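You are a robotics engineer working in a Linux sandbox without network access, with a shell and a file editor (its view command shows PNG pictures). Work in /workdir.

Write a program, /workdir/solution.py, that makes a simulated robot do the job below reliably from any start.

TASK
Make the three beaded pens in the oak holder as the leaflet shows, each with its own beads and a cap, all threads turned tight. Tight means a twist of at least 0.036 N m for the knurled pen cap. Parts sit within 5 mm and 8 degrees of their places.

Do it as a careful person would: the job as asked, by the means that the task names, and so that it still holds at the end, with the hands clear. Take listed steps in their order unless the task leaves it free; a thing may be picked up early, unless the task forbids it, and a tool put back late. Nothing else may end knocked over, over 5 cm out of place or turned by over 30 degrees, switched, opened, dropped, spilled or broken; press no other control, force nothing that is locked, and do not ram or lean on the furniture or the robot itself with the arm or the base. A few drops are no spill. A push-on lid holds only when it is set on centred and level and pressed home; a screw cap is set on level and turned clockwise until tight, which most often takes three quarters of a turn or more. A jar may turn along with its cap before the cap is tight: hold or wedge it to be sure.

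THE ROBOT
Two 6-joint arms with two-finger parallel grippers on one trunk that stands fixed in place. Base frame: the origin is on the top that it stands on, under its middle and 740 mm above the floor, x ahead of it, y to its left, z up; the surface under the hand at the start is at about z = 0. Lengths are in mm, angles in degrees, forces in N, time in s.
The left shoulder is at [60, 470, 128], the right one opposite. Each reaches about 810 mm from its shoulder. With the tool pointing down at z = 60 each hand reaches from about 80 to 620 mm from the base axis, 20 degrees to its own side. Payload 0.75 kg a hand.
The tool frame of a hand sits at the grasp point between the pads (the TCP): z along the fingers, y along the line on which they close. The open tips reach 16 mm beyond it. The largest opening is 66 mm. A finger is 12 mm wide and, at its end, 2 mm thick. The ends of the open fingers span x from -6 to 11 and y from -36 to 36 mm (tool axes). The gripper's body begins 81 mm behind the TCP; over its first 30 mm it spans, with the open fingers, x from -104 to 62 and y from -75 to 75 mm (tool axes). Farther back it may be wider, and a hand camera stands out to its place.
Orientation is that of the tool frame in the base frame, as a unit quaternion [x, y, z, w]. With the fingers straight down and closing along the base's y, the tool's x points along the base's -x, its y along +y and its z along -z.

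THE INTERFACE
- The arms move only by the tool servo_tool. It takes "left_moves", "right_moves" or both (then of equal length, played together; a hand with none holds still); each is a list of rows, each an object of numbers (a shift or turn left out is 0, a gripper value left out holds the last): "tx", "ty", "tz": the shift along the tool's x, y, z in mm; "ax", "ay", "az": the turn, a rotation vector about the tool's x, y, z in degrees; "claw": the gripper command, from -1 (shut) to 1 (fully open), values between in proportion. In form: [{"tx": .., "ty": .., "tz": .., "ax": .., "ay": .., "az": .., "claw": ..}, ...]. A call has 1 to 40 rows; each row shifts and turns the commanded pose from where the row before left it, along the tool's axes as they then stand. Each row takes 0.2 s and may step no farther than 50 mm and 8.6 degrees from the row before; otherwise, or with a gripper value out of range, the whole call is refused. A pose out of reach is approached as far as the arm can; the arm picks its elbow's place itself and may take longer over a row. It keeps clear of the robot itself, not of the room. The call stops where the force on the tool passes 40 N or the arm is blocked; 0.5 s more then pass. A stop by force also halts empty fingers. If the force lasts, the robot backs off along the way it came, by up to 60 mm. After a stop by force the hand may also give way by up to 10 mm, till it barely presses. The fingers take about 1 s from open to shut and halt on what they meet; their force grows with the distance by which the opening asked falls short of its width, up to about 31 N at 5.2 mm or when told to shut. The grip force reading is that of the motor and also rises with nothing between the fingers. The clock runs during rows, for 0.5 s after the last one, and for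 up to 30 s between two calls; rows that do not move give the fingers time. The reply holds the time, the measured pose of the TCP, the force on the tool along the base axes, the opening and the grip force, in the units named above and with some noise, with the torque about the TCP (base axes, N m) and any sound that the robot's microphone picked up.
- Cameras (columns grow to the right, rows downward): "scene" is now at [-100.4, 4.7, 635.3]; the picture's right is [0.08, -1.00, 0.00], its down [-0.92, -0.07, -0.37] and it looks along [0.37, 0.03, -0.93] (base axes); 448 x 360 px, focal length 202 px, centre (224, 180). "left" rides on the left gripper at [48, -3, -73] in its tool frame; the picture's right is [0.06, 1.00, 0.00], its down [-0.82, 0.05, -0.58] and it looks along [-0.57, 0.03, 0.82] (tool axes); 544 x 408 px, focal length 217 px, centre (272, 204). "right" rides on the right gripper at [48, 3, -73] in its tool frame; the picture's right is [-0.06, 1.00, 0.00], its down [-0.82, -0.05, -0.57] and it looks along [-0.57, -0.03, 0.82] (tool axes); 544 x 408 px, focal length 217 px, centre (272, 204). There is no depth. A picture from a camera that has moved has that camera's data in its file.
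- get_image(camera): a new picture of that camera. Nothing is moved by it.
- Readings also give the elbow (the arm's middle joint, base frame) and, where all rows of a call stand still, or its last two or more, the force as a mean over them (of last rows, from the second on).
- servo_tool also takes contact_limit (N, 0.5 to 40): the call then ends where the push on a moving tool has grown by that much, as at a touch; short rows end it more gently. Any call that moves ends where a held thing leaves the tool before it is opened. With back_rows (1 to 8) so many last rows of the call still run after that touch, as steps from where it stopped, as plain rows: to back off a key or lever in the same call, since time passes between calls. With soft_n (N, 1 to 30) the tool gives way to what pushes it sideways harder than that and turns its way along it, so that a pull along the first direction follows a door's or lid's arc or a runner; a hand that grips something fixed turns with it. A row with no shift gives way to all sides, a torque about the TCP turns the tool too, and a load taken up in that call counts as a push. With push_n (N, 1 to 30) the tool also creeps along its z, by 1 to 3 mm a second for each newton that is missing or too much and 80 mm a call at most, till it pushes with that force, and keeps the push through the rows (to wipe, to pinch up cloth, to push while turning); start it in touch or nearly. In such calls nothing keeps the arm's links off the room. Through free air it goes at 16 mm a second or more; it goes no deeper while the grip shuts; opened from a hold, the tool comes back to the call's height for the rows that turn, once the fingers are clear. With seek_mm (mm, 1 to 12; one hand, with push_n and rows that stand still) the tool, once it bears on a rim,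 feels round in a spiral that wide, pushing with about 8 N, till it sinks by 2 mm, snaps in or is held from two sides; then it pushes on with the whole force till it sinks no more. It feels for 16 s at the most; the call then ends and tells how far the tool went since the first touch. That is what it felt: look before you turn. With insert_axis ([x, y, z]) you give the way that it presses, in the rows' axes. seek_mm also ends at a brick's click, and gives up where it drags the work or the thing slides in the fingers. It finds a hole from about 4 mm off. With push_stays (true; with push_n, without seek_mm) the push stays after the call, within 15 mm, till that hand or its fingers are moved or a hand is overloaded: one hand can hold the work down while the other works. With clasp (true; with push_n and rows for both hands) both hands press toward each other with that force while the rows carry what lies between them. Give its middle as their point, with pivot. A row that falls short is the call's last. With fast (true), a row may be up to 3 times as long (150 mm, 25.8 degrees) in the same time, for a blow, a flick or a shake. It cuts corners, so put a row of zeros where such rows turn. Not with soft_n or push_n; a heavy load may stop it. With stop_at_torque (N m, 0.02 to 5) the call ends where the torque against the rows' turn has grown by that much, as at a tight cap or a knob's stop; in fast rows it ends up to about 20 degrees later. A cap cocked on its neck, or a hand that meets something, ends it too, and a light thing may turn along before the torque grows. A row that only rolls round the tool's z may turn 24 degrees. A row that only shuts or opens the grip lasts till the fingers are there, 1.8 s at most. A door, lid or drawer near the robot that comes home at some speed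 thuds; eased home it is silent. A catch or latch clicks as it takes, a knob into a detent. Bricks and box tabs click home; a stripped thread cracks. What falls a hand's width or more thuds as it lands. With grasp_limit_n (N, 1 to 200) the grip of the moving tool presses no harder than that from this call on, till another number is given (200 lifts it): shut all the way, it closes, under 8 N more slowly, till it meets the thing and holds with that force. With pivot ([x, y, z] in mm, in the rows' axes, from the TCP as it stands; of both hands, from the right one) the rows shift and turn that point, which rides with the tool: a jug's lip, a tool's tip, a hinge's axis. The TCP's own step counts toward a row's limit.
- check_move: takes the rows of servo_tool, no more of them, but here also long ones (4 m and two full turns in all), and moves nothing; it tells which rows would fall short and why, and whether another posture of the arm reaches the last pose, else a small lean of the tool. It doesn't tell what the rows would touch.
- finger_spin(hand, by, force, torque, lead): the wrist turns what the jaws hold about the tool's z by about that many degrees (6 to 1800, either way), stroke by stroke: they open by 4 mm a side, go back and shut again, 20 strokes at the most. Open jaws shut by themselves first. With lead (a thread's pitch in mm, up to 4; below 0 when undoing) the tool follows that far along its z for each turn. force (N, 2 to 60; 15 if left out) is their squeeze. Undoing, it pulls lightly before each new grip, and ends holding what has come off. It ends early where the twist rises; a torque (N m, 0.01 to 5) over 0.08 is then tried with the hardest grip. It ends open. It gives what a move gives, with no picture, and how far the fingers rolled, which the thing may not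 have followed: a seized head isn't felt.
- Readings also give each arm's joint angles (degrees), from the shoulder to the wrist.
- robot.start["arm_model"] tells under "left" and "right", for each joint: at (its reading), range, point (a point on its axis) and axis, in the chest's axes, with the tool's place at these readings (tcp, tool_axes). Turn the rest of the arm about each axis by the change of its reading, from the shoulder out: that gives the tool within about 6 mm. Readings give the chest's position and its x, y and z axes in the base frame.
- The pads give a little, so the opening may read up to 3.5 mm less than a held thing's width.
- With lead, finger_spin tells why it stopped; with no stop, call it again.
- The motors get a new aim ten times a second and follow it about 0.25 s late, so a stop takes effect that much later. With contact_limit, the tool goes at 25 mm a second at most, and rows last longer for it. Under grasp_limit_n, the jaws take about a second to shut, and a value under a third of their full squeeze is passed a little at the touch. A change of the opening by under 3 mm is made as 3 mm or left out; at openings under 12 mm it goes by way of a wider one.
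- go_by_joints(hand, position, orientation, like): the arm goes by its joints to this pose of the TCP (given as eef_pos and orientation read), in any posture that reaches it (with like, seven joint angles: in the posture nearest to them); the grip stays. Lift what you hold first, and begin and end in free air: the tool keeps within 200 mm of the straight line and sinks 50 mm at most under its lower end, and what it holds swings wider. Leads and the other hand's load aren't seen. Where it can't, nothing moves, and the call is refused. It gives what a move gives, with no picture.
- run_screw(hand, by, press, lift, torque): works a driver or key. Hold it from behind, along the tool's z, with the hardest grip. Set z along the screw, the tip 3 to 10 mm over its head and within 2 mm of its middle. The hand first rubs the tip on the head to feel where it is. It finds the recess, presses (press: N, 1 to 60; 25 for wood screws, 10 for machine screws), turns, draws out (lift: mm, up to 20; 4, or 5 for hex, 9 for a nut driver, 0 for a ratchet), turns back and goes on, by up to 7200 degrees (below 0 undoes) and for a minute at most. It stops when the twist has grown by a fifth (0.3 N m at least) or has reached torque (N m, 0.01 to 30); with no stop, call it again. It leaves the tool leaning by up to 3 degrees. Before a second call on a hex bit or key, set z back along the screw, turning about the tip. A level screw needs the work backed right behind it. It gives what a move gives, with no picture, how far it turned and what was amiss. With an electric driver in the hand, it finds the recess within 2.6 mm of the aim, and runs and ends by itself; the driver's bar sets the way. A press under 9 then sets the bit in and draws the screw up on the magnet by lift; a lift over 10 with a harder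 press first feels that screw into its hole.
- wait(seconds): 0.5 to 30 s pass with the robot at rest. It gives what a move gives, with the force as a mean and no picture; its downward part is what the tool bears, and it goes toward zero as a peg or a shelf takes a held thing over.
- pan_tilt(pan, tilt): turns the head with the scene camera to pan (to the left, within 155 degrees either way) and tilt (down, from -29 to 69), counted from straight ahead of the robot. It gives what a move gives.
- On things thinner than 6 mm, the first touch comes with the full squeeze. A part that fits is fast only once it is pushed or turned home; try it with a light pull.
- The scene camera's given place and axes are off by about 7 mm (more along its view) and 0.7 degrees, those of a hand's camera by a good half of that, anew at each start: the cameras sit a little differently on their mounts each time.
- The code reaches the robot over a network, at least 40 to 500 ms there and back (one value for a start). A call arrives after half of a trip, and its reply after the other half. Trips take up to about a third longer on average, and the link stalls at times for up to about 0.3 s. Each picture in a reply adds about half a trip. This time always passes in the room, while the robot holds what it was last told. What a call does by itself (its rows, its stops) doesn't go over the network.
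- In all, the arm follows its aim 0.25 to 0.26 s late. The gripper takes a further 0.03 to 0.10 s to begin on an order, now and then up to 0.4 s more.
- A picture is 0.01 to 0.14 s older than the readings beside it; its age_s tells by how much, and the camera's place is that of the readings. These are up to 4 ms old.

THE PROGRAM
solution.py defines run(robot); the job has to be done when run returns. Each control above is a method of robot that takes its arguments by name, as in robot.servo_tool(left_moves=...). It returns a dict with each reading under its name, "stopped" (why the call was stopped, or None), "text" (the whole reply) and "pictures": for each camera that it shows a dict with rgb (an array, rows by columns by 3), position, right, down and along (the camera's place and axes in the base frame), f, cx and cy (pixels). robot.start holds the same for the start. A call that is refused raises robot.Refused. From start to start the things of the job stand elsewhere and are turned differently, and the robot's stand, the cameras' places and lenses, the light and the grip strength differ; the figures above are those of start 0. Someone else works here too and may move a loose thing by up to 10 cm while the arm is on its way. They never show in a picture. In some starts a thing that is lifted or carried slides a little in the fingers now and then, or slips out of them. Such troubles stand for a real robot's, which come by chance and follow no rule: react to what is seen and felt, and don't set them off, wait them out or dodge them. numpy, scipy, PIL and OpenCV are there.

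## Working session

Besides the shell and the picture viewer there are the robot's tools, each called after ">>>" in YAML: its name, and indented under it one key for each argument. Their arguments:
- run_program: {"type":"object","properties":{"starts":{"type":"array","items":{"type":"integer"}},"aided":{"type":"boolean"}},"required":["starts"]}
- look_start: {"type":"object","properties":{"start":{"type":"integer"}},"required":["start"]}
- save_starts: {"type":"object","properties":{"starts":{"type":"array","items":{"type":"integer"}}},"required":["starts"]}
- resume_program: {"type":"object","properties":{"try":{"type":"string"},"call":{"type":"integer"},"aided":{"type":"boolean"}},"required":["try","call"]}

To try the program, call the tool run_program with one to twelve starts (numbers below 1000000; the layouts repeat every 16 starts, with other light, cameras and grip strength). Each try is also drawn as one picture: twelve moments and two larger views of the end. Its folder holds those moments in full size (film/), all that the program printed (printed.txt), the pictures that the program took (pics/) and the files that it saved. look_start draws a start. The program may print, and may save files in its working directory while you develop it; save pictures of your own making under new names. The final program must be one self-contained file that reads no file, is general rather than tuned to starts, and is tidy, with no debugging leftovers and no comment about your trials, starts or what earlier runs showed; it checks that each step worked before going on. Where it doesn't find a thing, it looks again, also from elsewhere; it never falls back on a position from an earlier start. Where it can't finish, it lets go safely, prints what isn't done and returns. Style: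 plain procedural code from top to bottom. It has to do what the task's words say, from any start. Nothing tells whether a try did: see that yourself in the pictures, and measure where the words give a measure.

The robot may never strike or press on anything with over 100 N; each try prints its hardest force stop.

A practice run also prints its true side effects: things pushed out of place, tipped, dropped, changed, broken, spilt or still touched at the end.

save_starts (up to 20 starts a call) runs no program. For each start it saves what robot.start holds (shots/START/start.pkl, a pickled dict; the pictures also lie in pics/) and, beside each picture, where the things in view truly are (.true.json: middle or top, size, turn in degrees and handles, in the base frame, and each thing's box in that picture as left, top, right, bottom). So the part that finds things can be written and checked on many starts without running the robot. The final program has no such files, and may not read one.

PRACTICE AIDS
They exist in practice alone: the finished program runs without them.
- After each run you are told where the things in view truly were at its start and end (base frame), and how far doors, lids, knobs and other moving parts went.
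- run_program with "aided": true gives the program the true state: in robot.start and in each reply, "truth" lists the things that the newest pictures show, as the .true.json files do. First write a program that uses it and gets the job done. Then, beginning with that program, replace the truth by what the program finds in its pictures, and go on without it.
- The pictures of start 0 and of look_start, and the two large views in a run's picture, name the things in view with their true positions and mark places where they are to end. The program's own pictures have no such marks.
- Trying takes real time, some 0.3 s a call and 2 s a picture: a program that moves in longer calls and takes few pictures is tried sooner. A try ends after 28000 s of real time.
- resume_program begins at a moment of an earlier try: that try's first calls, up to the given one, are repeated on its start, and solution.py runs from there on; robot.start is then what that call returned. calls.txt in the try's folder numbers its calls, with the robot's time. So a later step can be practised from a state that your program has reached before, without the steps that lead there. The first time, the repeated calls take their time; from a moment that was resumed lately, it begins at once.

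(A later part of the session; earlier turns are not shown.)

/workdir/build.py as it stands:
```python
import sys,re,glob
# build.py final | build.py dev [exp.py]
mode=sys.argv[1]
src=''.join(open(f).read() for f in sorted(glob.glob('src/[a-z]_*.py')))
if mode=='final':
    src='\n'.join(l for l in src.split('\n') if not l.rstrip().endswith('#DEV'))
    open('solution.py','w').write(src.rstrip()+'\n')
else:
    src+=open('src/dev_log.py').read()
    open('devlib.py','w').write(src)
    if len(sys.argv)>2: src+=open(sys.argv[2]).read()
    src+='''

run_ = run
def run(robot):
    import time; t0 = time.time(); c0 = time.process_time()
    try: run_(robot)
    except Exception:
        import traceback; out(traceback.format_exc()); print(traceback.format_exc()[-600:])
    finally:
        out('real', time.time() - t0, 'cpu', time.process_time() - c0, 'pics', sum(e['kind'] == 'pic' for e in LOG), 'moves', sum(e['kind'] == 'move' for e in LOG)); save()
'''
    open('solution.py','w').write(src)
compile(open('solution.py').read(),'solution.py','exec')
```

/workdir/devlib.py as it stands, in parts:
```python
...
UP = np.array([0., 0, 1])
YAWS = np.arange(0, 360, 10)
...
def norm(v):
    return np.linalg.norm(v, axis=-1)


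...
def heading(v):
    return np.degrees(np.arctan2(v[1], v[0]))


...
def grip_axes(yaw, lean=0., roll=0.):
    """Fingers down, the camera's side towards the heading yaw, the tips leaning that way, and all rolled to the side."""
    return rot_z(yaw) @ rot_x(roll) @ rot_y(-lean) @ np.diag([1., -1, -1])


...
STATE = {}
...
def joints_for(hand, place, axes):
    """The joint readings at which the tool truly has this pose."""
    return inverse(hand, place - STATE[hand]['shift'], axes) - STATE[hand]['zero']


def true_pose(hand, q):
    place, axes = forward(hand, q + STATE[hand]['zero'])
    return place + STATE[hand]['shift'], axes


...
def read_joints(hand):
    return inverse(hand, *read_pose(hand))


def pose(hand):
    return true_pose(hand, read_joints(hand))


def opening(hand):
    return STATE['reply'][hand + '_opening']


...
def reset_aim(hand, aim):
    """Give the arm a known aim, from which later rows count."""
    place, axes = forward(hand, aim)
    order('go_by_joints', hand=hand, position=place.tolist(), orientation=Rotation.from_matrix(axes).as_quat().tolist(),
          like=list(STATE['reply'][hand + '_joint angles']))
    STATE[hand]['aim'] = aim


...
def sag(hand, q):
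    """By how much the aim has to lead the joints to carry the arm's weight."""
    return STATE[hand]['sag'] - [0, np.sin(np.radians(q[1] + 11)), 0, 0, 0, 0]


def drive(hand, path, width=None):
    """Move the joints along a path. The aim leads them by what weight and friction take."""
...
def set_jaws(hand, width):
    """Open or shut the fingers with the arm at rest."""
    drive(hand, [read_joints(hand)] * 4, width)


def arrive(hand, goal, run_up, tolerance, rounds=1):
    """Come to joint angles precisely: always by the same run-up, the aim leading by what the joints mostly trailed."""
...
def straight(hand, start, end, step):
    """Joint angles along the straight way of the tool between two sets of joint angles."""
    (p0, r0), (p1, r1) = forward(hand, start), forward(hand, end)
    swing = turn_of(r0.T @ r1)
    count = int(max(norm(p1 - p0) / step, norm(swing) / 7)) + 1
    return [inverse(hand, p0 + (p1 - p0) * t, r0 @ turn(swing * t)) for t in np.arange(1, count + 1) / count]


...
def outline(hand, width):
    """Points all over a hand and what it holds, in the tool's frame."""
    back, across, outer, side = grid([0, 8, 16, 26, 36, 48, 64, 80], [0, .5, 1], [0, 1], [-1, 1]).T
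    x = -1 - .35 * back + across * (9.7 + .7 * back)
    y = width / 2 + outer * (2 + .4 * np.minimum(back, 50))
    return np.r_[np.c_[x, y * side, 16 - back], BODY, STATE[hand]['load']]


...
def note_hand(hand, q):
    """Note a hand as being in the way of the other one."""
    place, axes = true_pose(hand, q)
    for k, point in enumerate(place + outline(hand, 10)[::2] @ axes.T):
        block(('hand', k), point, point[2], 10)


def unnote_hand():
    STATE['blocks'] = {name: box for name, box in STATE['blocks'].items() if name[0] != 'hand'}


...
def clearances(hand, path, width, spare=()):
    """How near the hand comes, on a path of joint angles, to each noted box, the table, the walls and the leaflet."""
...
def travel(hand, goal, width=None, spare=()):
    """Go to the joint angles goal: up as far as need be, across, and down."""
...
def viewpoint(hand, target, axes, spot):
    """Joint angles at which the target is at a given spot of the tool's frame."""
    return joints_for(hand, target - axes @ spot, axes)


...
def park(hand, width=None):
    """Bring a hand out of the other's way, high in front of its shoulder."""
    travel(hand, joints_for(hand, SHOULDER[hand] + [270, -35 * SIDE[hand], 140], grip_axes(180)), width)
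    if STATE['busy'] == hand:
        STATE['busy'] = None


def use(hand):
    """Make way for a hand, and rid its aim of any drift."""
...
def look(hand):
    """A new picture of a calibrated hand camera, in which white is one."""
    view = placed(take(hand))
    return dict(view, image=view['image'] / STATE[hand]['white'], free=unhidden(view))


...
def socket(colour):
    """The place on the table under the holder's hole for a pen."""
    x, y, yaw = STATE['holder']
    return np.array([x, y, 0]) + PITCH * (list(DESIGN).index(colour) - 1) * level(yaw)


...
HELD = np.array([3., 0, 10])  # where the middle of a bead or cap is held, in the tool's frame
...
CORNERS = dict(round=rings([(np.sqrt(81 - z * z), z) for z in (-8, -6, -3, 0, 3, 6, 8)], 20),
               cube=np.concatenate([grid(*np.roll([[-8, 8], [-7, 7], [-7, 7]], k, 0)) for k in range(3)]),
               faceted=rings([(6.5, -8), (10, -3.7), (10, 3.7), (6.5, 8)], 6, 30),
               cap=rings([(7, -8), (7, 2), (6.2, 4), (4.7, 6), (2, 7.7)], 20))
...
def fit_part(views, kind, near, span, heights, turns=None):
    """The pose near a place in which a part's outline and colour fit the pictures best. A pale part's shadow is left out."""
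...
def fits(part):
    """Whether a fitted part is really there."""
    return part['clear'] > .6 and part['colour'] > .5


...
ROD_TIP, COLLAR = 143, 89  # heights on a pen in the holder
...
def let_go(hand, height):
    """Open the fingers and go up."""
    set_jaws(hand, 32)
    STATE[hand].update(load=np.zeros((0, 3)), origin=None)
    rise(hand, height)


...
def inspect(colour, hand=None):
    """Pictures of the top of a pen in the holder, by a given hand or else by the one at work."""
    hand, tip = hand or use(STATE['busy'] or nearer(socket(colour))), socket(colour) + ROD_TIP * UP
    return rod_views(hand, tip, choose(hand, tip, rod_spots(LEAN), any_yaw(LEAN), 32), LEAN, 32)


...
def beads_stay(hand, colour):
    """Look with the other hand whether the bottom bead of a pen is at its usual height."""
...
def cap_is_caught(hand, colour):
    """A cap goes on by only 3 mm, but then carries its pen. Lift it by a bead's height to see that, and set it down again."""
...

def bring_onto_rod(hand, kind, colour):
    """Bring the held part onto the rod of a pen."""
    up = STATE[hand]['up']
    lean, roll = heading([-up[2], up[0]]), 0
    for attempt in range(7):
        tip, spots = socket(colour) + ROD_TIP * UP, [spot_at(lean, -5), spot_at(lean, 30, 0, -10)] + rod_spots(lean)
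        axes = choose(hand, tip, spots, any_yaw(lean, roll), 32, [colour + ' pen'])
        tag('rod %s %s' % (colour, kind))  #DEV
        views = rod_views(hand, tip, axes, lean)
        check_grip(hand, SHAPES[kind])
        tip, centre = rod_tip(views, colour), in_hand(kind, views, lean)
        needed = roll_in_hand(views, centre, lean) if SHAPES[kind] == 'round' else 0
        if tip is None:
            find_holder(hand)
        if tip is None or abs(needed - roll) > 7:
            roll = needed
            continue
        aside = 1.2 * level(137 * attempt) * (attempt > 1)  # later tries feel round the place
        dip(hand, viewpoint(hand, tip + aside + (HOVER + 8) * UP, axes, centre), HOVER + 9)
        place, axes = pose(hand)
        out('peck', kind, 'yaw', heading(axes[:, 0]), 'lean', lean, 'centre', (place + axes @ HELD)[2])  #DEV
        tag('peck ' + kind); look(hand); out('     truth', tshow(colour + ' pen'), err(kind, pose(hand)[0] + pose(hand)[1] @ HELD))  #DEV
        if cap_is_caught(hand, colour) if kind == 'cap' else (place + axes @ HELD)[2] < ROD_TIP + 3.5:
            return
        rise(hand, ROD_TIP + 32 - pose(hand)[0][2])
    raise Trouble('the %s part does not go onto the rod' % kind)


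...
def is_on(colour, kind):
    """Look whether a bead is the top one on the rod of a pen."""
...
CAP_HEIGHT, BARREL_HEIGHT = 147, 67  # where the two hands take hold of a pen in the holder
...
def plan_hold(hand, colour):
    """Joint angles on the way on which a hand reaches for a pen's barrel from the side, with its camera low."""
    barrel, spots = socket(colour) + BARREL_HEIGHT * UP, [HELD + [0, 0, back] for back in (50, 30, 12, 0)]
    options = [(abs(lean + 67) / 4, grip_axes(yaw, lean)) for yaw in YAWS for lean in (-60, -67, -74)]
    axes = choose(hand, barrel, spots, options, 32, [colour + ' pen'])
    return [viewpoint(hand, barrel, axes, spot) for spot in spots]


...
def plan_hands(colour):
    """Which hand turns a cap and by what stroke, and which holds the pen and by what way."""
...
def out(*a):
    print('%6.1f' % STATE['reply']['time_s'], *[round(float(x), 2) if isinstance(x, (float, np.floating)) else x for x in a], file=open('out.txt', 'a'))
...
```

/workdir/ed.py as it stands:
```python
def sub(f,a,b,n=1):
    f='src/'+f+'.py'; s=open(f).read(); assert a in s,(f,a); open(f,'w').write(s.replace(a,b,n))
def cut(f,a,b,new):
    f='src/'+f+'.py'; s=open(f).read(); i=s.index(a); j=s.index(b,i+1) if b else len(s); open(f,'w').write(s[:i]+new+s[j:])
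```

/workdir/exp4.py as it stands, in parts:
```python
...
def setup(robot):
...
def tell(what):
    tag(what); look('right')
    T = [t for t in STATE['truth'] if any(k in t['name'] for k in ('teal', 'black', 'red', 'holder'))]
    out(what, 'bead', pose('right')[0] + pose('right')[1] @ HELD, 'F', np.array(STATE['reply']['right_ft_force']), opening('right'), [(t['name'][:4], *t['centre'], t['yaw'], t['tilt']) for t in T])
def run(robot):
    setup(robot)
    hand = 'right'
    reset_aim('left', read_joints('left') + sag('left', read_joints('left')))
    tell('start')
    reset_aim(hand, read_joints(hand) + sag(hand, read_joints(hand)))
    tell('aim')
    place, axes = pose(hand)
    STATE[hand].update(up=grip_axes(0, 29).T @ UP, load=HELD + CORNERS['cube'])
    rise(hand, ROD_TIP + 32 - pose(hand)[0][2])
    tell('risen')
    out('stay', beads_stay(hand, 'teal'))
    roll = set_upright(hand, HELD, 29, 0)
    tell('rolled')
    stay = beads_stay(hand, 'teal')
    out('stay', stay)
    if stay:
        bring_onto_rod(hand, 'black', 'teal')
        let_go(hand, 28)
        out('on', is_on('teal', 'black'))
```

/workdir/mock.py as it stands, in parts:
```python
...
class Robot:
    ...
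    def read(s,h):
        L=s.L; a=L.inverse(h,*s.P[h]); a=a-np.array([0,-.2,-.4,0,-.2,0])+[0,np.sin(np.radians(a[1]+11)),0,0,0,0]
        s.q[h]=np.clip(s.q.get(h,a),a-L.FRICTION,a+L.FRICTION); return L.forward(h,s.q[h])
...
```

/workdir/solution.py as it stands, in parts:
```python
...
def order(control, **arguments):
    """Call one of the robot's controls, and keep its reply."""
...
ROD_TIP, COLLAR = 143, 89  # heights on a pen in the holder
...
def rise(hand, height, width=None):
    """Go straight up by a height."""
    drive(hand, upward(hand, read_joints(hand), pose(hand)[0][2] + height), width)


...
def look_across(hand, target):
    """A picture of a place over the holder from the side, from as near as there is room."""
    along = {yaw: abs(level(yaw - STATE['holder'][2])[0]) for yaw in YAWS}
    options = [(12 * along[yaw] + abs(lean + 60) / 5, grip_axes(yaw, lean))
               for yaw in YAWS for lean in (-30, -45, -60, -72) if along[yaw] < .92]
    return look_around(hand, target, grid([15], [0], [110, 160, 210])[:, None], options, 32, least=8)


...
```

>>> resume_program:
  try: "049_start101"
  call: 476
  aided: true

```text
start 101: the program ran to its end; ended at 838 s after 17 calls; force stops 0; side effects: bp bead2 is still touched; picture: runs/051_start101/film.png
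truly, at the start (base frame, mm): oak pen holder middle [333.0, -11.0, 23.0], turned -41.0 degrees; pink pen blank middle [423.0, 175.0, 82.0], turned -91.0 degrees; purple round bead middle [397.0, -200.0, 16.0], turned -137.0 degrees; white cube bead middle [303.0, -215.0, 16.0], turned -114.0 degrees; orange faceted bead middle [240.0, -365.0, 16.0], turned 80.0 degrees; teal pen blank middle [425.0, 295.0, 82.0], turned -91.0 degrees; yellow cube bead middle [483.0, -247.0, 8.0], turned 152.0 degrees; red faceted bead middle [201.0, -434.0, 8.0], turned 83.0 degrees; black round bead middle [380.0, -295.0, 16.0], turned -123.0 degrees; purple pen blank middle [424.0, 235.0, 82.0], turned -91.0 degrees; green faceted bead middle [122.0, -348.0, 8.0], turned -100.0 degrees; pink round bead middle [261.0, -132.0, 8.0], turned -12.0 degrees; blue cube bead middle [469.0, -306.0, 16.0], turned 167.0 degrees; knurled pen cap middle [269.0, 157.0, 16.0], turned -144.0 degrees; knurled pen cap middle [244.0, 265.0, 16.0], turned -156.0 degrees; brown round bead middle [345.0, -252.0, 16.0], turned -90.0 degrees
truly, at the end (base frame, mm): oak pen holder middle [332.0, -10.0, 23.0], turned -41.0 degrees; pink pen blank middle [287.0, 29.0, 74.0], turned 62.0 degrees; purple round bead middle [287.0, 29.0, 98.0], turned 174.0 degrees; white cube bead middle [287.0, 29.0, 114.0], turned 119.0 degrees; orange faceted bead middle [287.0, 29.0, 130.0], turned -80.0 degrees; teal pen blank middle [333.0, -10.0, 82.0], turned -63.0 degrees; yellow cube bead middle [334.0, -9.0, 106.0], turned 151.0 degrees; red faceted bead middle [334.0, -9.0, 122.0], turned -55.0 degrees; black round bead middle [334.0, -10.0, 157.0], turned -79.0 degrees; purple pen blank middle [377.0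, -50.0, 74.0], turned 135.0 degrees; green faceted bead middle [378.0, -50.0, 98.0], turned 120.0 degrees; pink round bead middle [377.0, -50.0, 114.0], turned -19.0 degrees; blue cube bead middle [468.0, -306.0, 16.0], turned 167.0 degrees; yellow tie-dyed t-shirt middle [306.0, 521.0, 34.0], its own corners (two of the hem, then the upper outer ends) [[385.0, 529.0, 2.0], [314.0, 518.0, 1.0], [257.0, 619.0, 1.0], [360.0, 445.0, 1.0]], the middle of its top edge [218.0, 545.0, 8.0], 20% lying open; brown round bead middle [344.0, -253.0, 16.0], turned -90.0 degrees; beaded pen leaflet middle [620.0, -36.0, 133.0], turned -89.0 degrees
```

```bash
cd /workdir && cat runs/051_start101/out.txt | cut -c1-260
```

```text
 803.5 left [ 0.76  0.44 -1.49]
 803.5 right [ 0.41  0.81 -2.57]
 804.8 start bead [335.36 -10.53 151.71] F [-4.5 -8.5  6.5] 16.8 [('oak ', 332.0, -10.0, 23.0, -41.0, 0), ('blac', 335.0, -11.0, 149.0, -75.0, 29)]
 805.9 aim bead [335.27 -10.77 151.59] F [-3.2 -8.2 -1.4] 16.8 [('oak ', 332.0, -10.0, 23.0, -41.0, 0), ('blac', 335.0, -11.0, 149.0, -75.0, 29)]
 807.1 risen bead [334.21 -10.35 164.07] F [-0.7 -2.3 -4.2] 16.8 [('oak ', 332.0, -10.0, 23.0, -41.0, 0), ('blac', 334.0, -10.0, 162.0, -76.0, 29)]
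 820.8 pull test 1.0 1.0 from [111.92 134.37 170.08] -40.6 [('teal pen blank', [333.0, -10.0, 89.0], -61.0, 1)]
 820.8 stay False
 820.8    roll 0.84 28.0
 820.8    set upright 0 28.0 [41, 44, 43, 42, 40, 39, 38, 36, 35, 34, 30, 27]
 824.3 rolled bead [335.58 -13.79 161.31] F [ 5.4 10.8  0.6] 16.8 [('oak ', 332.0, -10.0, 23.0, -41.0, 0), ('teal', 333.0, -9.0, 81.0, -63.0, 2), ('red ', 334.0, -8.0, 121.0, -53.0, 2), ('blac', 335.0, -10.0, 156.0, -78.0, 23)]
 837.9 pull test 1.0 1.0 from [110.41 133.67 171.78] -40.6 [('teal pen blank', [333.0, -9.0, 81.0], -63.0, 2)]
 837.9 stay False
 837.9 real 64.33 cpu 0.63 pics 9 moves 6
```

```bash
cd /workdir && cp tmp/src_049/h_thread.py src/h_thread.py && sed -n 1,20p src/i_caps.py && grep -n "def tighten" -A24 src/i_caps.py
```

```text
# ---------------------------------------------------------------- tightening the caps

CAP_HEIGHT, BARREL_HEIGHT = 147, 67  # where the two hands take hold of a pen in the holder
CAP_GRIP = np.array([2., 0, 11.5])  # where the middle of a cap is turned, in the tool's frame
DOME = rings([(2, 0), (3.5, 0), (5, 0)], 12)  # points that lie well within a cap's outline
THREAD = 1300  # degrees that the hand turns at least, for a little over three turns of thread


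def plan_hold(hand, colour):
    """Joint angles on the way on which a hand reaches for a pen's barrel from the side, with its camera low."""
    barrel, spots = socket(colour) + BARREL_HEIGHT * UP, [HELD + [0, 0, back] for back in (50, 30, 12, 0)]
    options = [(abs(lean + 67) / 4, grip_axes(yaw, lean)) for yaw in YAWS for lean in (-60, -67, -74)]
    axes = choose(hand, barrel, spots, options, 32, [colour + ' pen'])
    return [viewpoint(hand, barrel, axes, spot) for spot in spots]


def plan_stroke(hand, colour):
    """The score and the hand's axes of the longest and most upright clockwise stroke about a cap, up to 100 degrees."""
    plans = []
    for lean in (0, 8, -8, 15, -15, 22, -22, 29, -29):
99:def tighten(colour):
100-    """Hold a pen's barrel with one hand, and turn its cap tight with the other."""
101-    find_holder(use(STATE['busy'] or nearer(socket(colour))))
102-    stroke, hand, other, way = plan_hands(colour)
103-    out('plan', hand, 'lean', heading([-stroke[0][2, 2], stroke[0][2, 0]]), 'yaw', heading(stroke[0][:, 0]), len(stroke), other, way[-1])  #DEV
104-    travel(use(other), way[0], 32)
105-    try:
106-        drive(other, way[1:3])
107-        arrive(other, way[-1], way[2] - way[-1], .8)
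108-        set_jaws(other, 0)
109-        check_grip(other, 'pen')
110-        note_hand(other, way[-1])
111-        turn_cap(hand, stroke, other, colour)
112-    finally:
113-        carefully(let_go, hand, 30)
114-        carefully(park, hand)
115-        unnote_hand()
116-        carefully(set_jaws, other, 32)
117-        carefully(drive, other, way[2::-1])
118-
119-
120-def close_pen(colour):
121-    """Put a cap on a pen unless it has one, and turn it tight."""
122-    if not has_cap(colour):
123-        STATE['strokes'][colour] = []
```

```bash
cd /workdir && python - <<'E'
s=open('exp4.py').read()
s=s[:s.index('def run(robot)')]+'''
def run(robot):
    setup(robot)
    hand, other, colour = 'right', 'left', 'teal'
    reset_aim('left', read_joints('left') + sag('left', read_joints('left')))
    reset_aim(hand, read_joints(hand) + sag(hand, read_joints(hand)))
    STATE[hand].update(up=grip_axes(0, 29).T @ UP, load=HELD + CORNERS['cube'])
    tell('aim')
    out('caught', cap_is_caught(hand, colour))
    tell('seat')
    note_hand(hand, read_joints(hand))
    way = plan_hold(other, colour)
    travel(other, way[0], 32)
    drive(other, way[1:3])
    arrive(other, way[-1], way[2] - way[-1], .8)
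    set_jaws(other, 0)
    out('opening', opening(other))
    place, axes = pose(hand)
    for up in (6, 12, 18, 24, 30, 36, 44, 52):
        drive(hand, [joints_for(hand, place + up * UP, axes)] * 2)
        tell('up %d' % up)
        look(other)
        T = {t['name'][:4]: t for t in STATE['truth']}
        out('      ', pose(other)[0], STATE['reply']['left_ft_force'], [(k, T[k]['centre'], T[k]['tilt']) for k in ('teal', 'blac') if k in T])
        if pose(hand)[0][2] - place[2] > 22: break
    set_jaws(other, 32)
    drive(other, way[2::-1])
    park(other)
    unnote_hand()
    tell('left')
'''
open('exp4.py','w').write(s)
E
python build.py dev exp4.py
```

```text
(no output)
```

>>> resume_program:
  try: "049_start101"
  call: 476
  aided: true

```text
start 101: the program ran to its end; ended at 822 s after 11 calls; force stops 0; side effects: bp bead2 is still touched; picture: runs/052_start101/film.png
truly, at the start (base frame, mm): oak pen holder middle [333.0, -11.0, 23.0], turned -41.0 degrees; pink pen blank middle [423.0, 175.0, 82.0], turned -91.0 degrees; purple round bead middle [397.0, -200.0, 16.0], turned -137.0 degrees; white cube bead middle [303.0, -215.0, 16.0], turned -114.0 degrees; orange faceted bead middle [240.0, -365.0, 16.0], turned 80.0 degrees; teal pen blank middle [425.0, 295.0, 82.0], turned -91.0 degrees; yellow cube bead middle [483.0, -247.0, 8.0], turned 152.0 degrees; red faceted bead middle [201.0, -434.0, 8.0], turned 83.0 degrees; black round bead middle [380.0, -295.0, 16.0], turned -123.0 degrees; purple pen blank middle [424.0, 235.0, 82.0], turned -91.0 degrees; green faceted bead middle [122.0, -348.0, 8.0], turned -100.0 degrees; pink round bead middle [261.0, -132.0, 8.0], turned -12.0 degrees; blue cube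 bead middle [469.0, -306.0, 16.0], turned 167.0 degrees; knurled pen cap middle [269.0, 157.0, 16.0], turned -144.0 degrees; knurled pen cap middle [244.0, 265.0, 16.0], turned -156.0 degrees; brown round bead middle [345.0, -252.0, 16.0], turned -90.0 degrees
truly, at the end (base frame, mm): oak pen holder middle [332.0, -10.0, 23.0], turned -41.0 degrees; pink pen blank middle [287.0, 29.0, 74.0], turned 62.0 degrees; purple round bead middle [287.0, 29.0, 98.0], turned 174.0 degrees; white cube bead middle [287.0, 29.0, 114.0], turned 119.0 degrees; orange faceted bead middle [287.0, 29.0, 130.0], turned -80.0 degrees; teal pen blank middle [333.0, -10.0, 74.0], turned -62.0 degrees; yellow cube bead middle [334.0, -9.0, 98.0], turned 152.0 degrees; red faceted bead middle [335.0, -9.0, 114.0], turned -52.0 degrees; black round bead middle [335.0, -10.0, 149.0], turned -77.0 degrees; purple pen blank middle [377.0, -50.0, 74.0], turned 135.0 degrees; green faceted bead middle [378.0, -50.0, 98.0], turned 120.0 degrees; pink round bead middle [377.0, -50.0, 114.0], turned -18.0 degrees; blue cube bead middle [468.0, -306.0, 16.0], turned 167.0 degrees; knurled pen cap middle [207.0, 269.0, 8.0], turned -32.0 degrees; knurled pen cap middle [243.0, 265.0, 16.0], turned -155.0 degrees; yellow tie-dyed t-shirt middle [306.0, 521.0, 34.0], its own corners (two of the hem, then the upper outer ends) [[385.0, 529.0, 2.0], [314.0, 518.0, 1.0], [257.0, 619.0, 1.0], [360.0, 445.0, 1.0]], the middle of its top edge [218.0, 545.0, 8.0], 20% lying open
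Traceback (most recent call last):
  File "solution.py", line 1919, in run
    try: run_(robot)
         ~~~~^^^^^^^
  File "solution.py", line 1895, in run
    way = plan_hold(other, colour)
  File "solution.py", line 1655, in plan_hold
    axes = choose(hand, barrel, spots, options, 32, [colour + ' pen'])
  File "solution.py", line 397, in choose
    raise NoWay('the %s hand has no way to %s' % (hand, np.round(target)))
<run_path>.NoWay: the left hand has no way to [332. -11.  67.]
```

```bash
cd /workdir && cat runs/052_start101/out.txt | cut -c1-260
```

```text
 803.5 left [ 0.76  0.44 -1.49]
 803.5 right [ 0.41  0.81 -2.57]
 805.7 aim bead [335.07 -10.67 151.69] F [-3.3 -8.8 -2. ] 16.8 [('oak ', 332.0, -10.0, 23.0, -41.0, 0), ('blac', 335.0, -11.0, 149.0, -76.0, 29)]
 820.2 pull test 0.0 1.0 from [111.23 134.38 169.58] -40.6 [('teal pen blank', [333.0, -10.0, 91.0], -61.0, 1)]
 821.7 caught True
 821.7 seat bead [335.44  -9.72 152.89] F [0.5 3.  6.4] 16.8 [('oak ', 332.0, -10.0, 23.0, -41.0, 0), ('teal', 333.0, -10.0, 74.0, -63.0, 2), ('red ', 335.0, -9.0, 114.0, -52.0, 2), ('blac', 335.0, -10.0, 149.0, -78.0, 30)]
 821.7 Traceback (most recent call last):
  File "solution.py", line 1919, in run
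    try: run_(robot)
         ~~~~^^^^^^^
  File "solution.py", line 1895, in run
    way = plan_hold(other, colour)
  File "solution.py", line 1655, in plan_hold
    axes = choose(hand, barrel, spots, options, 32, [colour + ' pen'])
  File "solution.py", line 397, in choose
    raise NoWay('the %s hand has no way to %s' % (hand, np.round(target)))
<run_path>.NoWay: the left hand has no way to [332. -11.  67.]

 821.7 real 30.35 cpu 0.48 pics 5 moves 4
```

```bash
cd /workdir && python - <<'E'
s=open('exp4.py').read()
s=s[:s.index('def run(robot)')]+'''
def run(robot):
    setup(robot)
    hand, other, colour = 'right', 'left', 'teal'
    reset_aim('left', read_joints('left') + sag('left', read_joints('left')))
    reset_aim(hand, read_joints(hand) + sag(hand, read_joints(hand)))
    STATE[hand].update(up=grip_axes(0, 29).T @ UP, load=HELD + CORNERS['cube'])
    tell('aim')
    out('caught', cap_is_caught(hand, colour))
    tell('seat')
    set_jaws(hand, 32)
    tell('open')
    let_go(hand, 28)
    tell('up')
    views = inspect(colour)
    tell('inspected')
    bead = fit_part(views, 'black', socket(colour) + 149 * UP, 7, [147, 149, 151])
    out(bead)
    if not fits(bead): return
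    stroke, hand, other, way = plan_hands(colour)
    out(hand, other)
    travel(use(other), way[0], 32)
    drive(other, way[1:3])
    arrive(other, way[-1], way[2] - way[-1], .8)
    set_jaws(other, 0)
    out('opening', opening(other))
    note_hand(other, way[-1])
    bead = fit_part(inspect(colour, hand), 'black', socket(colour) + 149 * UP, 7, [147, 149, 151])
    travel(hand, viewpoint(hand, bead['centre'] + 25 * UP, stroke[0], HELD), 32)
    goal = viewpoint(hand, bead['centre'], stroke[0], HELD)
    arrive(hand, goal, viewpoint(hand, bead['centre'] + 20 * UP, stroke[0], HELD) - goal, 1)
    set_jaws(hand, 0)
    place, axes = pose(hand)
    for up in (0, 6, 12, 18, 24, 30, 36, 44, 52):
        drive(hand, [joints_for(hand, place + up * UP, axes)] * 2)
        look(other)
        T = {t['name'][:4]: t for t in STATE['truth']}
        out('   up', up, pose(hand)[0] - place, STATE['reply'][hand + '_ft_force'], opening(hand), pose(other)[0], [(k, T[k]['centre'], T[k]['tilt']) for k in ('teal', 'blac') if k in T])
        if pose(hand)[0][2] - place[2] > 22: break
'''
open('exp4.py','w').write(s)
E
python build.py dev exp4.py
```

```text
(no output)
```

>>> resume_program:
  try: "049_start101"
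  call: 476
  aided: true

```text
start 101: the program ran to its end; ended at 833 s after 24 calls; force stops 0; side effects: none; picture: runs/053_start101/film.png
truly, at the start (base frame, mm): oak pen holder middle [333.0, -11.0, 23.0], turned -41.0 degrees; pink pen blank middle [423.0, 175.0, 82.0], turned -91.0 degrees; purple round bead middle [397.0, -200.0, 16.0], turned -137.0 degrees; white cube bead middle [303.0, -215.0, 16.0], turned -114.0 degrees; orange faceted bead middle [240.0, -365.0, 16.0], turned 80.0 degrees; teal pen blank middle [425.0, 295.0, 82.0], turned -91.0 degrees; yellow cube bead middle [483.0, -247.0, 8.0], turned 152.0 degrees; red faceted bead middle [201.0, -434.0, 8.0], turned 83.0 degrees; black round bead middle [380.0, -295.0, 16.0], turned -123.0 degrees; purple pen blank middle [424.0, 235.0, 82.0], turned -91.0 degrees; green faceted bead middle [122.0, -348.0, 8.0], turned -100.0 degrees; pink round bead middle [261.0, -132.0, 8.0], turned -12.0 degrees; blue cube bead middle [469.0, -306.0, 16.0], turned 167.0 degrees; knurled pen cap middle [269.0, 157.0, 16.0], turned -144.0 degrees; knurled pen cap middle [244.0, 265.0, 16.0], turned -156.0 degrees; brown round bead middle [345.0, -252.0, 16.0], turned -90.0 degrees
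truly, at the end (base frame, mm): oak pen holder middle [332.0, -10.0, 23.0], turned -41.0 degrees; pink pen blank middle [287.0, 29.0, 74.0], turned 62.0 degrees; purple round bead middle [287.0, 29.0, 98.0], turned 174.0 degrees; white cube bead middle [287.0, 29.0, 114.0], turned 119.0 degrees; orange faceted bead middle [287.0, 29.0, 130.0], turned -80.0 degrees; teal pen blank middle [332.0, -10.0, 74.0], turned -55.0 degrees; yellow cube bead middle [331.0, -9.0, 98.0], turned 146.0 degrees; red faceted bead middle [331.0, -9.0, 114.0], turned -61.0 degrees; black round bead middle [96.0, -40.0, 8.0], turned 34.0 degrees; purple pen blank middle [377.0, -50.0, 74.0], turned 135.0 degrees; green faceted bead middle [378.0, -50.0, 98.0], turned 120.0 degrees; pink round bead middle [377.0, -50.0, 114.0], turned -18.0 degrees; blue cube bead middle [468.0, -306.0, 16.0], turned 167.0 degrees; knurled pen cap middle [268.0, 157.0, 16.0], turned -144.0 degrees; knurled pen cap middle [243.0, 265.0, 16.0], turned -155.0 degrees; yellow tie-dyed t-shirt middle [306.0, 521.0, 34.0], its own corners (two of the hem, then the upper outer ends) [[385.0, 529.0, 2.0], [314.0, 518.0, 1.0], [257.0, 619.0, 1.0], [360.0, 445.0, 1.0]], the middle of its top edge [218.0, 545.0, 8.0], 20% lying open
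```

```bash
cd /workdir && cat runs/053_start101/out.txt | cut -c1-260
```

```text
 803.5 left [ 0.76  0.44 -1.49]
 803.5 right [ 0.41  0.81 -2.57]
 805.7 aim bead [335.07 -10.67 151.69] F [-3.3 -8.8 -2. ] 16.8 [('oak ', 332.0, -10.0, 23.0, -41.0, 0), ('blac', 335.0, -11.0, 149.0, -76.0, 29)]
 820.2 pull test 0.0 1.0 from [111.3  134.57 170.39] -40.6 [('teal pen blank', [333.0, -10.0, 90.0], -61.0, 1)]
 821.7 caught True
 821.7 seat bead [335.26 -10.2  152.64] F [-0.4 -3.   3. ] 16.8 [('oak ', 332.0, -10.0, 23.0, -41.0, 0), ('teal', 333.0, -10.0, 74.0, -62.0, 2), ('red ', 335.0, -10.0, 114.0, -54.0, 2), ('blac', 335.0, -11.0, 149.0, -78.0, 30)]
 823.4    text: heard: thud
 823.4 open bead [334.85 -10.32 150.37] F [-2.4 -5.3 -2.3] 31.8 [('oak ', 332.0, -10.0, 23.0, -41.0, 0), ('teal', 332.0, -10.0, 74.0, -55.0, 1), ('red ', 331.0, -9.0, 114.0, -61.0, 1), ('blac', 112.0, -34.0, 9.0, -152.0, 62)]
 826.4 up bead [334.01  -9.09 176.14] F [-0.7 -3.  -4.2] 31.8 [('oak ', 332.0, -10.0, 23.0, -41.0, 0), ('teal', 332.0, -10.0, 74.0, -55.0, 1), ('red ', 331.0, -9.0, 114.0, -61.0, 1), ('blac', 96.0, -40.0, 8.0, 34.0, 180)]
 832.3 inspected bead [307.   -44.03 163.86] F [ 3.1 11.9  1.1] 31.8 [('oak ', 332.0, -10.0, 23.0, -41.0, 0), ('teal', 332.0, -10.0, 74.0, -55.0, 1), ('red ', 331.0, -9.0, 114.0, -61.0, 1), ('blac', 96.0, -40.0, 8.0, 34.0, 180)]
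 832.3 {'kind': 'black', 'centre': array([323.94, -10.95, 144.  ]), 'axes': array([[ 1.  ,  0.04,  0.  ],
       [-0.04,  1.  ,  0.  ],
       [ 0.  ,  0.  ,  1.  ]]), 'clear': np.float64(0.46672739986825296), 'score': np.float64(0.46672739986825296), 'colour': np.float32(0.0)}
 832.3 real 34.43 cpu 0.51 pics 11 moves 10
```

```bash
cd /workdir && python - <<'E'
s=open('exp4.py').read()
s=s[:s.index('def run(robot)')]+'''
def run(robot):
    setup(robot)
    hand, other, colour = 'right', 'left', 'teal'
    reset_aim('left', read_joints('left') + sag('left', read_joints('left')))
    reset_aim(hand, read_joints(hand) + sag(hand, read_joints(hand)))
    STATE[hand].update(up=grip_axes(0, 29).T @ UP, load=HELD + CORNERS['cube'])
    tell('aim')
    rise(hand, 18)
    views = look_across(other, socket(colour) + (COLLAR + 17) * UP)
    def side(what):
        look(other)
        T = {t['name'][:4]: t for t in STATE['truth']}
        out(what, opening(hand), STATE['reply']['right_grip_force'], [(k, T[k]['centre'], T[k]['tilt']) for k in ('teal', 'blac') if k in T])
        look(hand)
    side('risen')
    for limit in (16, 10, 6, 4, 2.5, 1.5):
        order('servo_tool', right_moves=[dict(claw=-1)] * 4, grasp_limit_n=limit)
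        side('limit %s' % limit)
    order('servo_tool', right_moves=[dict(claw=-1)] * 4, grasp_limit_n=200)
    side('full')
'''
open('exp4.py','w').write(s)
E
python build.py dev exp4.py
```

```text
(no output)
```

>>> resume_program:
  try: "049_start101"
  call: 476
  aided: true

```text
start 101: the program ran to its end; ended at 828 s after 31 calls; force stops 0; side effects: bp bead2 is still touched; picture: runs/054_start101/film.png
truly, at the start (base frame, mm): oak pen holder middle [333.0, -11.0, 23.0], turned -41.0 degrees; pink pen blank middle [423.0, 175.0, 82.0], turned -91.0 degrees; purple round bead middle [397.0, -200.0, 16.0], turned -137.0 degrees; white cube bead middle [303.0, -215.0, 16.0], turned -114.0 degrees; orange faceted bead middle [240.0, -365.0, 16.0], turned 80.0 degrees; teal pen blank middle [425.0, 295.0, 82.0], turned -91.0 degrees; yellow cube bead middle [483.0, -247.0, 8.0], turned 152.0 degrees; red faceted bead middle [201.0, -434.0, 8.0], turned 83.0 degrees; black round bead middle [380.0, -295.0, 16.0], turned -123.0 degrees; purple pen blank middle [424.0, 235.0, 82.0], turned -91.0 degrees; green faceted bead middle [122.0, -348.0, 8.0], turned -100.0 degrees; pink round bead middle [261.0, -132.0, 8.0], turned -12.0 degrees; blue cube bead middle [469.0, -306.0, 16.0], turned 167.0 degrees; knurled pen cap middle [269.0, 157.0, 16.0], turned -144.0 degrees; knurled pen cap middle [244.0, 265.0, 16.0], turned -156.0 degrees; brown round bead middle [345.0, -252.0, 16.0], turned -90.0 degrees
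truly, at the end (base frame, mm): oak pen holder middle [332.0, -10.0, 23.0], turned -41.0 degrees; pink pen blank middle [287.0, 29.0, 74.0], turned 62.0 degrees; purple round bead middle [287.0, 29.0, 98.0], turned 174.0 degrees; white cube bead middle [287.0, 29.0, 114.0], turned 119.0 degrees; orange faceted bead middle [287.0, 29.0, 130.0], turned -80.0 degrees; teal pen blank middle [332.0, -10.0, 74.0], turned -70.0 degrees; yellow cube bead middle [332.0, -10.0, 98.0], turned 142.0 degrees; red faceted bead middle [333.0, -10.0, 114.0], turned -66.0 degrees; black round bead middle [333.0, -9.0, 165.0], turned -81.0 degrees; purple pen blank middle [377.0, -50.0, 74.0], turned 135.0 degrees; green faceted bead middle [378.0, -50.0, 98.0], turned 120.0 degrees; pink round bead middle [377.0, -50.0, 114.0], turned -18.0 degrees; blue cube bead middle [468.0, -306.0, 16.0], turned 167.0 degrees; knurled pen cap middle [207.0, 269.0, 8.0], turned -32.0 degrees; knurled pen cap middle [243.0, 265.0, 16.0], turned -155.0 degrees; pen blank board middle [364.0, 236.0, 23.0], turned -91.0 degrees
```

```bash
cd /workdir && cat runs/054_start101/out.txt | cut -c1-260
```

```text
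 803.5 left [ 0.76  0.44 -1.49]
 803.5 right [ 0.41  0.81 -2.57]
 805.7 aim bead [335.07 -10.67 151.69] F [-3.3 -8.8 -2. ] 16.8 [('oak ', 332.0, -10.0, 23.0, -41.0, 0), ('blac', 335.0, -11.0, 149.0, -76.0, 29)]
 813.4 risen 16.8 29.1 [('teal', [333.0, -10.0, 91.0], 1), ('blac', [333.0, -10.0, 166.0], 29)]
 815.8 limit 16 17.2 18.1 [('teal', [333.0, -10.0, 91.0], 1), ('blac', [333.0, -10.0, 166.0], 30)]
 817.7 limit 10 17.6 9.4 [('teal', [333.0, -10.0, 91.0], 1), ('blac', [334.0, -10.0, 166.0], 30)]
 819.6 limit 6 17.6 6.1 [('teal', [333.0, -10.0, 90.0], 1), ('blac', [334.0, -9.0, 166.0], 30)]
 821.5 limit 4 17.8 3.6 [('teal', [333.0, -10.0, 89.0], 1), ('blac', [333.0, -10.0, 165.0], 30)]
 823.4 limit 2.5 17.6 3.1 [('teal', [332.0, -10.0, 74.0], 0), ('blac', [333.0, -10.0, 165.0], 30)]
 825.4 limit 1.5 17.6 2.6 [('teal', [332.0, -10.0, 74.0], 0), ('blac', [333.0, -10.0, 165.0], 30)]
 827.3 full 16.8 29.0 [('teal', [332.0, -10.0, 74.0], 0), ('blac', [333.0, -9.0, 165.0], 30)]
 827.3 real 39.36 cpu 0.27 pics 20 moves 2
```

```bash
cd /workdir && python - <<'E'
from ed import sub
sub('h_thread','''def bring_onto_rod(hand, kind, colour):''','''def ease_grip(hand):
    """A bead that sits askew may clamp a rod's tip and lift the pen. A moment of light grip lets the pen slide back."""
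    for limit in (6, 3, 1.5, 200):
        order('servo_tool', **{hand + '_moves': [dict(claw=-1)] * 4}, grasp_limit_n=limit)
        out('   ease', limit, opening(hand), STATE['reply'][hand + '_grip_force'], STATE['reply']['stopped'])  #DEV


def bring_onto_rod(hand, kind, colour):''')
sub('h_thread','''        rise(hand, ROD_TIP + 32 - pose(hand)[0][2])
''','''        rise(hand, ROD_TIP + 32 - pose(hand)[0][2])
        if kind != 'cap':
            ease_grip(hand)
''')
s=open('exp4.py').read()
s=s[:s.index('def run(robot)')]+'''
def run(robot):
    setup(robot)
    hand, other, colour = 'right', 'left', 'teal'
    reset_aim('left', read_joints('left') + sag('left', read_joints('left')))
    reset_aim(hand, read_joints(hand) + sag(hand, read_joints(hand)))
    STATE[hand].update(up=grip_axes(0, 29).T @ UP, load=HELD + CORNERS['cube'])
    tell('aim')
    rise(hand, ROD_TIP + 32 - pose(hand)[0][2])
    ease_grip(hand)
    tell('eased')
    stay = beads_stay(hand, 'teal')
    out('stay', stay)
    if stay:
        bring_onto_rod(hand, 'black', 'teal')
        let_go(hand, 28)
        out('on', is_on('teal', 'black'))
'''
open('exp4.py','w').write(s)
E
python build.py dev exp4.py
```

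```text
(no output)
```

>>> resume_program:
  try: "049_start101"
  call: 476
  aided: true

```text
start 101: the program ran to its end; ended at 828 s after 21 calls; force stops 0; side effects: none; picture: runs/055_start101/film.png
truly, at the start (base frame, mm): oak pen holder middle [333.0, -11.0, 23.0], turned -41.0 degrees; pink pen blank middle [423.0, 175.0, 82.0], turned -91.0 degrees; purple round bead middle [397.0, -200.0, 16.0], turned -137.0 degrees; white cube bead middle [303.0, -215.0, 16.0], turned -114.0 degrees; orange faceted bead middle [240.0, -365.0, 16.0], turned 80.0 degrees; teal pen blank middle [425.0, 295.0, 82.0], turned -91.0 degrees; yellow cube bead middle [483.0, -247.0, 8.0], turned 152.0 degrees; red faceted bead middle [201.0, -434.0, 8.0], turned 83.0 degrees; black round bead middle [380.0, -295.0, 16.0], turned -123.0 degrees; purple pen blank middle [424.0, 235.0, 82.0], turned -91.0 degrees; green faceted bead middle [122.0, -348.0, 8.0], turned -100.0 degrees; pink round bead middle [261.0, -132.0, 8.0], turned -12.0 degrees; blue cube bead middle [469.0, -306.0, 16.0], turned 167.0 degrees; knurled pen cap middle [269.0, 157.0, 16.0], turned -144.0 degrees; knurled pen cap middle [244.0, 265.0, 16.0], turned -156.0 degrees; brown round bead middle [345.0, -252.0, 16.0], turned -90.0 degrees
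truly, at the end (base frame, mm): oak pen holder middle [332.0, -10.0, 23.0], turned -41.0 degrees; pink pen blank middle [287.0, 30.0, 74.0], turned 61.0 degrees; purple round bead middle [288.0, 31.0, 98.0], turned 173.0 degrees; white cube bead middle [288.0, 31.0, 114.0], turned 118.0 degrees; orange faceted bead middle [288.0, 31.0, 130.0], turned -81.0 degrees; teal pen blank middle [332.0, -12.0, 74.0], turned -70.0 degrees; yellow cube bead middle [333.0, -12.0, 98.0], turned 148.0 degrees; red faceted bead middle [333.0, -13.0, 114.0], turned -58.0 degrees; black round bead middle [334.0, -16.0, 148.0], turned -76.0 degrees; purple pen blank middle [378.0, -50.0, 74.0], turned 133.0 degrees; green faceted bead middle [379.0, -49.0, 98.0], turned 119.0 degrees; pink round bead middle [379.0, -49.0, 114.0], turned -20.0 degrees; blue cube bead middle [468.0, -306.0, 16.0], turned 167.0 degrees; knurled pen cap middle [268.0, 157.0, 16.0], turned -144.0 degrees; knurled pen cap middle [207.0, 269.0, 8.0], turned -32.0 degrees; knurled pen cap middle [243.0, 265.0, 16.0], turned -155.0 degrees
the left arm was stopped: stopped in row 1 (right hand): the held thing left the tool; the commanded pose is now the measured one
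Traceback (most recent call last):
  File "solution.py", line 1918, in run
    try: run_(robot)
         ~~~~^^^^^^^
  File "solution.py", line 1910, in run
    bring_onto_rod(hand, 'black', 'teal')
    ~~~~~~~~~~~~~~^^^^^^^^^^^^^^^^^^^^^^^
  File "solution.py", line 1614, in bring_onto_rod
    check_grip(hand, SHAPES[kind])
    ~~~~~~~~~~^^^^^^^^^^^^^^^^^^^^
  File "solution.py", line 1196, in check_grip
    raise Trouble('the %s hand has no proper hold of its part' % hand)
<run_path>.Trouble: the right hand has no proper hold of its part
```

```bash
cd /workdir && cat runs/055_start101/out.txt | cut -c1-220
```

```text
 803.5 left [ 0.76  0.44 -1.49]
 803.5 right [ 0.41  0.81 -2.57]
 805.7 aim bead [335.07 -10.67 151.69] F [-3.3 -8.8 -2. ] 16.8 [('oak ', 332.0, -10.0, 23.0, -41.0, 0), ('blac', 335.0, -11.0, 149.0, -76.0, 29)]
 808.4    ease 6 17.6 7.6 None
 809.9    ease 3 17.8 3.2 None
 811.8    ease 1.5 17.8 2.7 None
 813.3    ease 200 16.8 28.5 None
 813.3 eased bead [334.38  -8.71 167.76] F [2.  4.3 0.2] 16.8 [('oak ', 332.0, -10.0, 23.0, -41.0, 0), ('blac', 334.0, -9.0, 162.0, -80.0, 30)]
 821.4    text: stopped in row 1 (right hand): the held thing left the tool; the commanded pose is now the measured one
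 822.3 TROUBLE in park the left arm was stopped: stopped in row 1 (right hand): the held thing left the tool; the commanded pose is now the measured one
 822.3 pull test 1.0 0.0 from [111.42 134.07 170.28] -40.6 [('teal pen blank', [331.0, -11.0, 74.0], -67.0, 1)]
 822.3 stay True
 827.8 Traceback (most recent call last):
  File "solution.py", line 1918, in run
    try: run_(robot)
         ~~~~^^^^^^^
  File "solution.py", line 1910, in run
    bring_onto_rod(hand, 'black', 'teal')
    ~~~~~~~~~~~~~~^^^^^^^^^^^^^^^^^^^^^^^
  File "solution.py", line 1614, in bring_onto_rod
    check_grip(hand, SHAPES[kind])
    ~~~~~~~~~~^^^^^^^^^^^^^^^^^^^^
  File "solution.py", line 1196, in check_grip
    raise Trouble('the %s hand has no proper hold of its part' % hand)
<run_path>.Trouble: the right hand has no proper hold of its part

 827.8 real 34.68 cpu 0.47 pics 8 moves 6
```

```bash
cd /workdir && cp tmp/src_049/h_thread.py src/h_thread.py && python - <<'E'
s=open('exp4.py').read()
s=s[:s.index('def run(robot)')]+'''
def cloud(hand, q, width):
    place, axes = true_pose(hand, q)
    return place + outline(hand, width) @ axes.T
def run(robot):
    setup(robot)
    hand, other, colour = 'right', 'left', 'teal'
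    reset_aim('left', read_joints('left') + sag('left', read_joints('left')))
    reset_aim(hand, read_joints(hand) + sag(hand, read_joints(hand)))
    STATE[hand].update(up=grip_axes(0, 29).T @ UP, load=HELD + CORNERS['cube'])
    tell('aim')
    mine_ = cloud(hand, read_joints(hand), 17)
    out('yaw of hand', heading(pose(hand)[1][:, 0]))
    barrel, spots = socket(colour) + BARREL_HEIGHT * UP, [HELD + [0, 0, back] for back in (50, 30, 12, 0)]
    best = None
    for yaw in YAWS:
        for lean in (-60, -67, -74):
            way = [viewpoint(other, barrel, grip_axes(yaw, lean), spot) for spot in spots]
            slack = min(map(leeway, way))
            if slack < 2.5: continue
            room = clearances(other, way, 32, [colour + ' pen']).min()
            apart = min(norm(cloud(other, q, 32)[:, None] - mine_).min() for q in way)
            out('   ', yaw, lean, slack, room, apart)
            score = min(room, apart - 15)
            if best is None or score > best[0]: best = (score, way)
    out('best', best[0])
    if best[0] < 1: return
    way = best[1]
    far = viewpoint(other, barrel, true_pose(other, way[0])[1], HELD + [0, 0, 110])
    note_hand(hand, read_joints(hand))
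    travel(other, far, 32)
    drive(other, straight(other, read_joints(other), way[0], 15))
    drive(other, way[1:3])
    arrive(other, way[-1], way[2] - way[-1], .8)
    set_jaws(other, 0)
    out('opening', opening(other))
    place, axes = pose(hand)
    for up in (0, 6, 12, 18, 24, 30, 36, 44, 52):
        drive(hand, [joints_for(hand, place + up * UP, axes)] * 2)
        look(other); T = {t['name'][:4]: t for t in STATE['truth']}
        look(hand); T.update({t['name'][:4]: t for t in STATE['truth']})
        out('   up', up, pose(hand)[0] - place, STATE['reply'][hand + '_ft_force'], opening(hand), pose(other)[0], [(k, T[k]['centre'], T[k]['tilt']) for k in ('teal', 'blac') if k in T])
        if pose(hand)[0][2] - place[2] > 22: break
'''
open('exp4.py','w').write(s)
E
python build.py dev exp4.py
```

```text
(no output)
```

>>> resume_program:
  try: "049_start101"
  call: 476
  aided: true

```text
start 101: the program ran to its end; ended at 831 s after 28 calls; force stops 0; side effects: bp pen teal is still touched; bp bead2 does not stay where it was left; picture: runs/056_start101/film.png
truly, at the start (base frame, mm): oak pen holder middle [333.0, -11.0, 23.0], turned -41.0 degrees; pink pen blank middle [423.0, 175.0, 82.0], turned -91.0 degrees; purple round bead middle [397.0, -200.0, 16.0], turned -137.0 degrees; white cube bead middle [303.0, -215.0, 16.0], turned -114.0 degrees; orange faceted bead middle [240.0, -365.0, 16.0], turned 80.0 degrees; teal pen blank middle [425.0, 295.0, 82.0], turned -91.0 degrees; yellow cube bead middle [483.0, -247.0, 8.0], turned 152.0 degrees; red faceted bead middle [201.0, -434.0, 8.0], turned 83.0 degrees; black round bead middle [380.0, -295.0, 16.0], turned -123.0 degrees; purple pen blank middle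 [424.0, 235.0, 82.0], turned -91.0 degrees; green faceted bead middle [122.0, -348.0, 8.0], turned -100.0 degrees; pink round bead middle [261.0, -132.0, 8.0], turned -12.0 degrees; blue cube bead middle [469.0, -306.0, 16.0], turned 167.0 degrees; knurled pen cap middle [269.0, 157.0, 16.0], turned -144.0 degrees; knurled pen cap middle [244.0, 265.0, 16.0], turned -156.0 degrees; brown round bead middle [345.0, -252.0, 16.0], turned -90.0 degrees
truly, at the end (base frame, mm): oak pen holder middle [332.0, -11.0, 23.0], turned -41.0 degrees; pink pen blank middle [287.0, 29.0, 74.0], turned 62.0 degrees; orange faceted bead middle [287.0, 29.0, 130.0], turned -80.0 degrees; teal pen blank middle [332.0, -10.0, 84.0], turned -63.0 degrees; yellow cube bead middle [332.0, -10.0, 108.0], turned 165.0 degrees; red faceted bead middle [332.0, -10.0, 124.0], turned -36.0 degrees; black round bead middle [332.0, -11.0, 157.0], turned -80.0 degrees; purple pen blank middle [377.0, -50.0, 74.0], turned 135.0 degrees; green faceted bead middle [378.0, -50.0, 98.0], turned 120.0 degrees; pink round bead middle [377.0, -50.0, 114.0], turned -18.0 degrees; blue cube bead middle [468.0, -306.0, 16.0], turned 167.0 degrees; knurled pen cap middle [207.0, 269.0, 8.0], turned -32.0 degrees; knurled pen cap middle [243.0, 265.0, 16.0], turned -155.0 degrees; brown round bead middle [344.0, -253.0, 16.0], turned -90.0 degrees; pen blank board middle [364.0, 236.0, 23.0], turned -91.0 degrees; beaded pen leaflet middle [620.0, -36.0, 133.0], turned -89.0 degrees
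 run
    try: run_(robot)
         ~~~~^^^^^^^
  File "solution.py", line 1926, in run
    drive(hand, [joints_for(hand, place + up * UP, axes)] * 2)
    ~~~~~^^^^^^^^^^^^^^^^^^^^^^^^^^^^^^^^^^^^^^^^^^^^^^^^^^^^^
  File "solution.py", line 216, in drive
    follow(hand, aims, width)
    ~~~~~~^^^^^^^^^^^^^^^^^^^
  File "solution.py", line 201, in follow
    raise Trouble('the %s arm was stopped: %s' % (hand, reply['stopped'] or 'out of reach'))
<run_path>.Trouble: the right arm was stopped: stopped in row 1 (right hand): the held thing left the tool; the commanded pose is now the measured one
```

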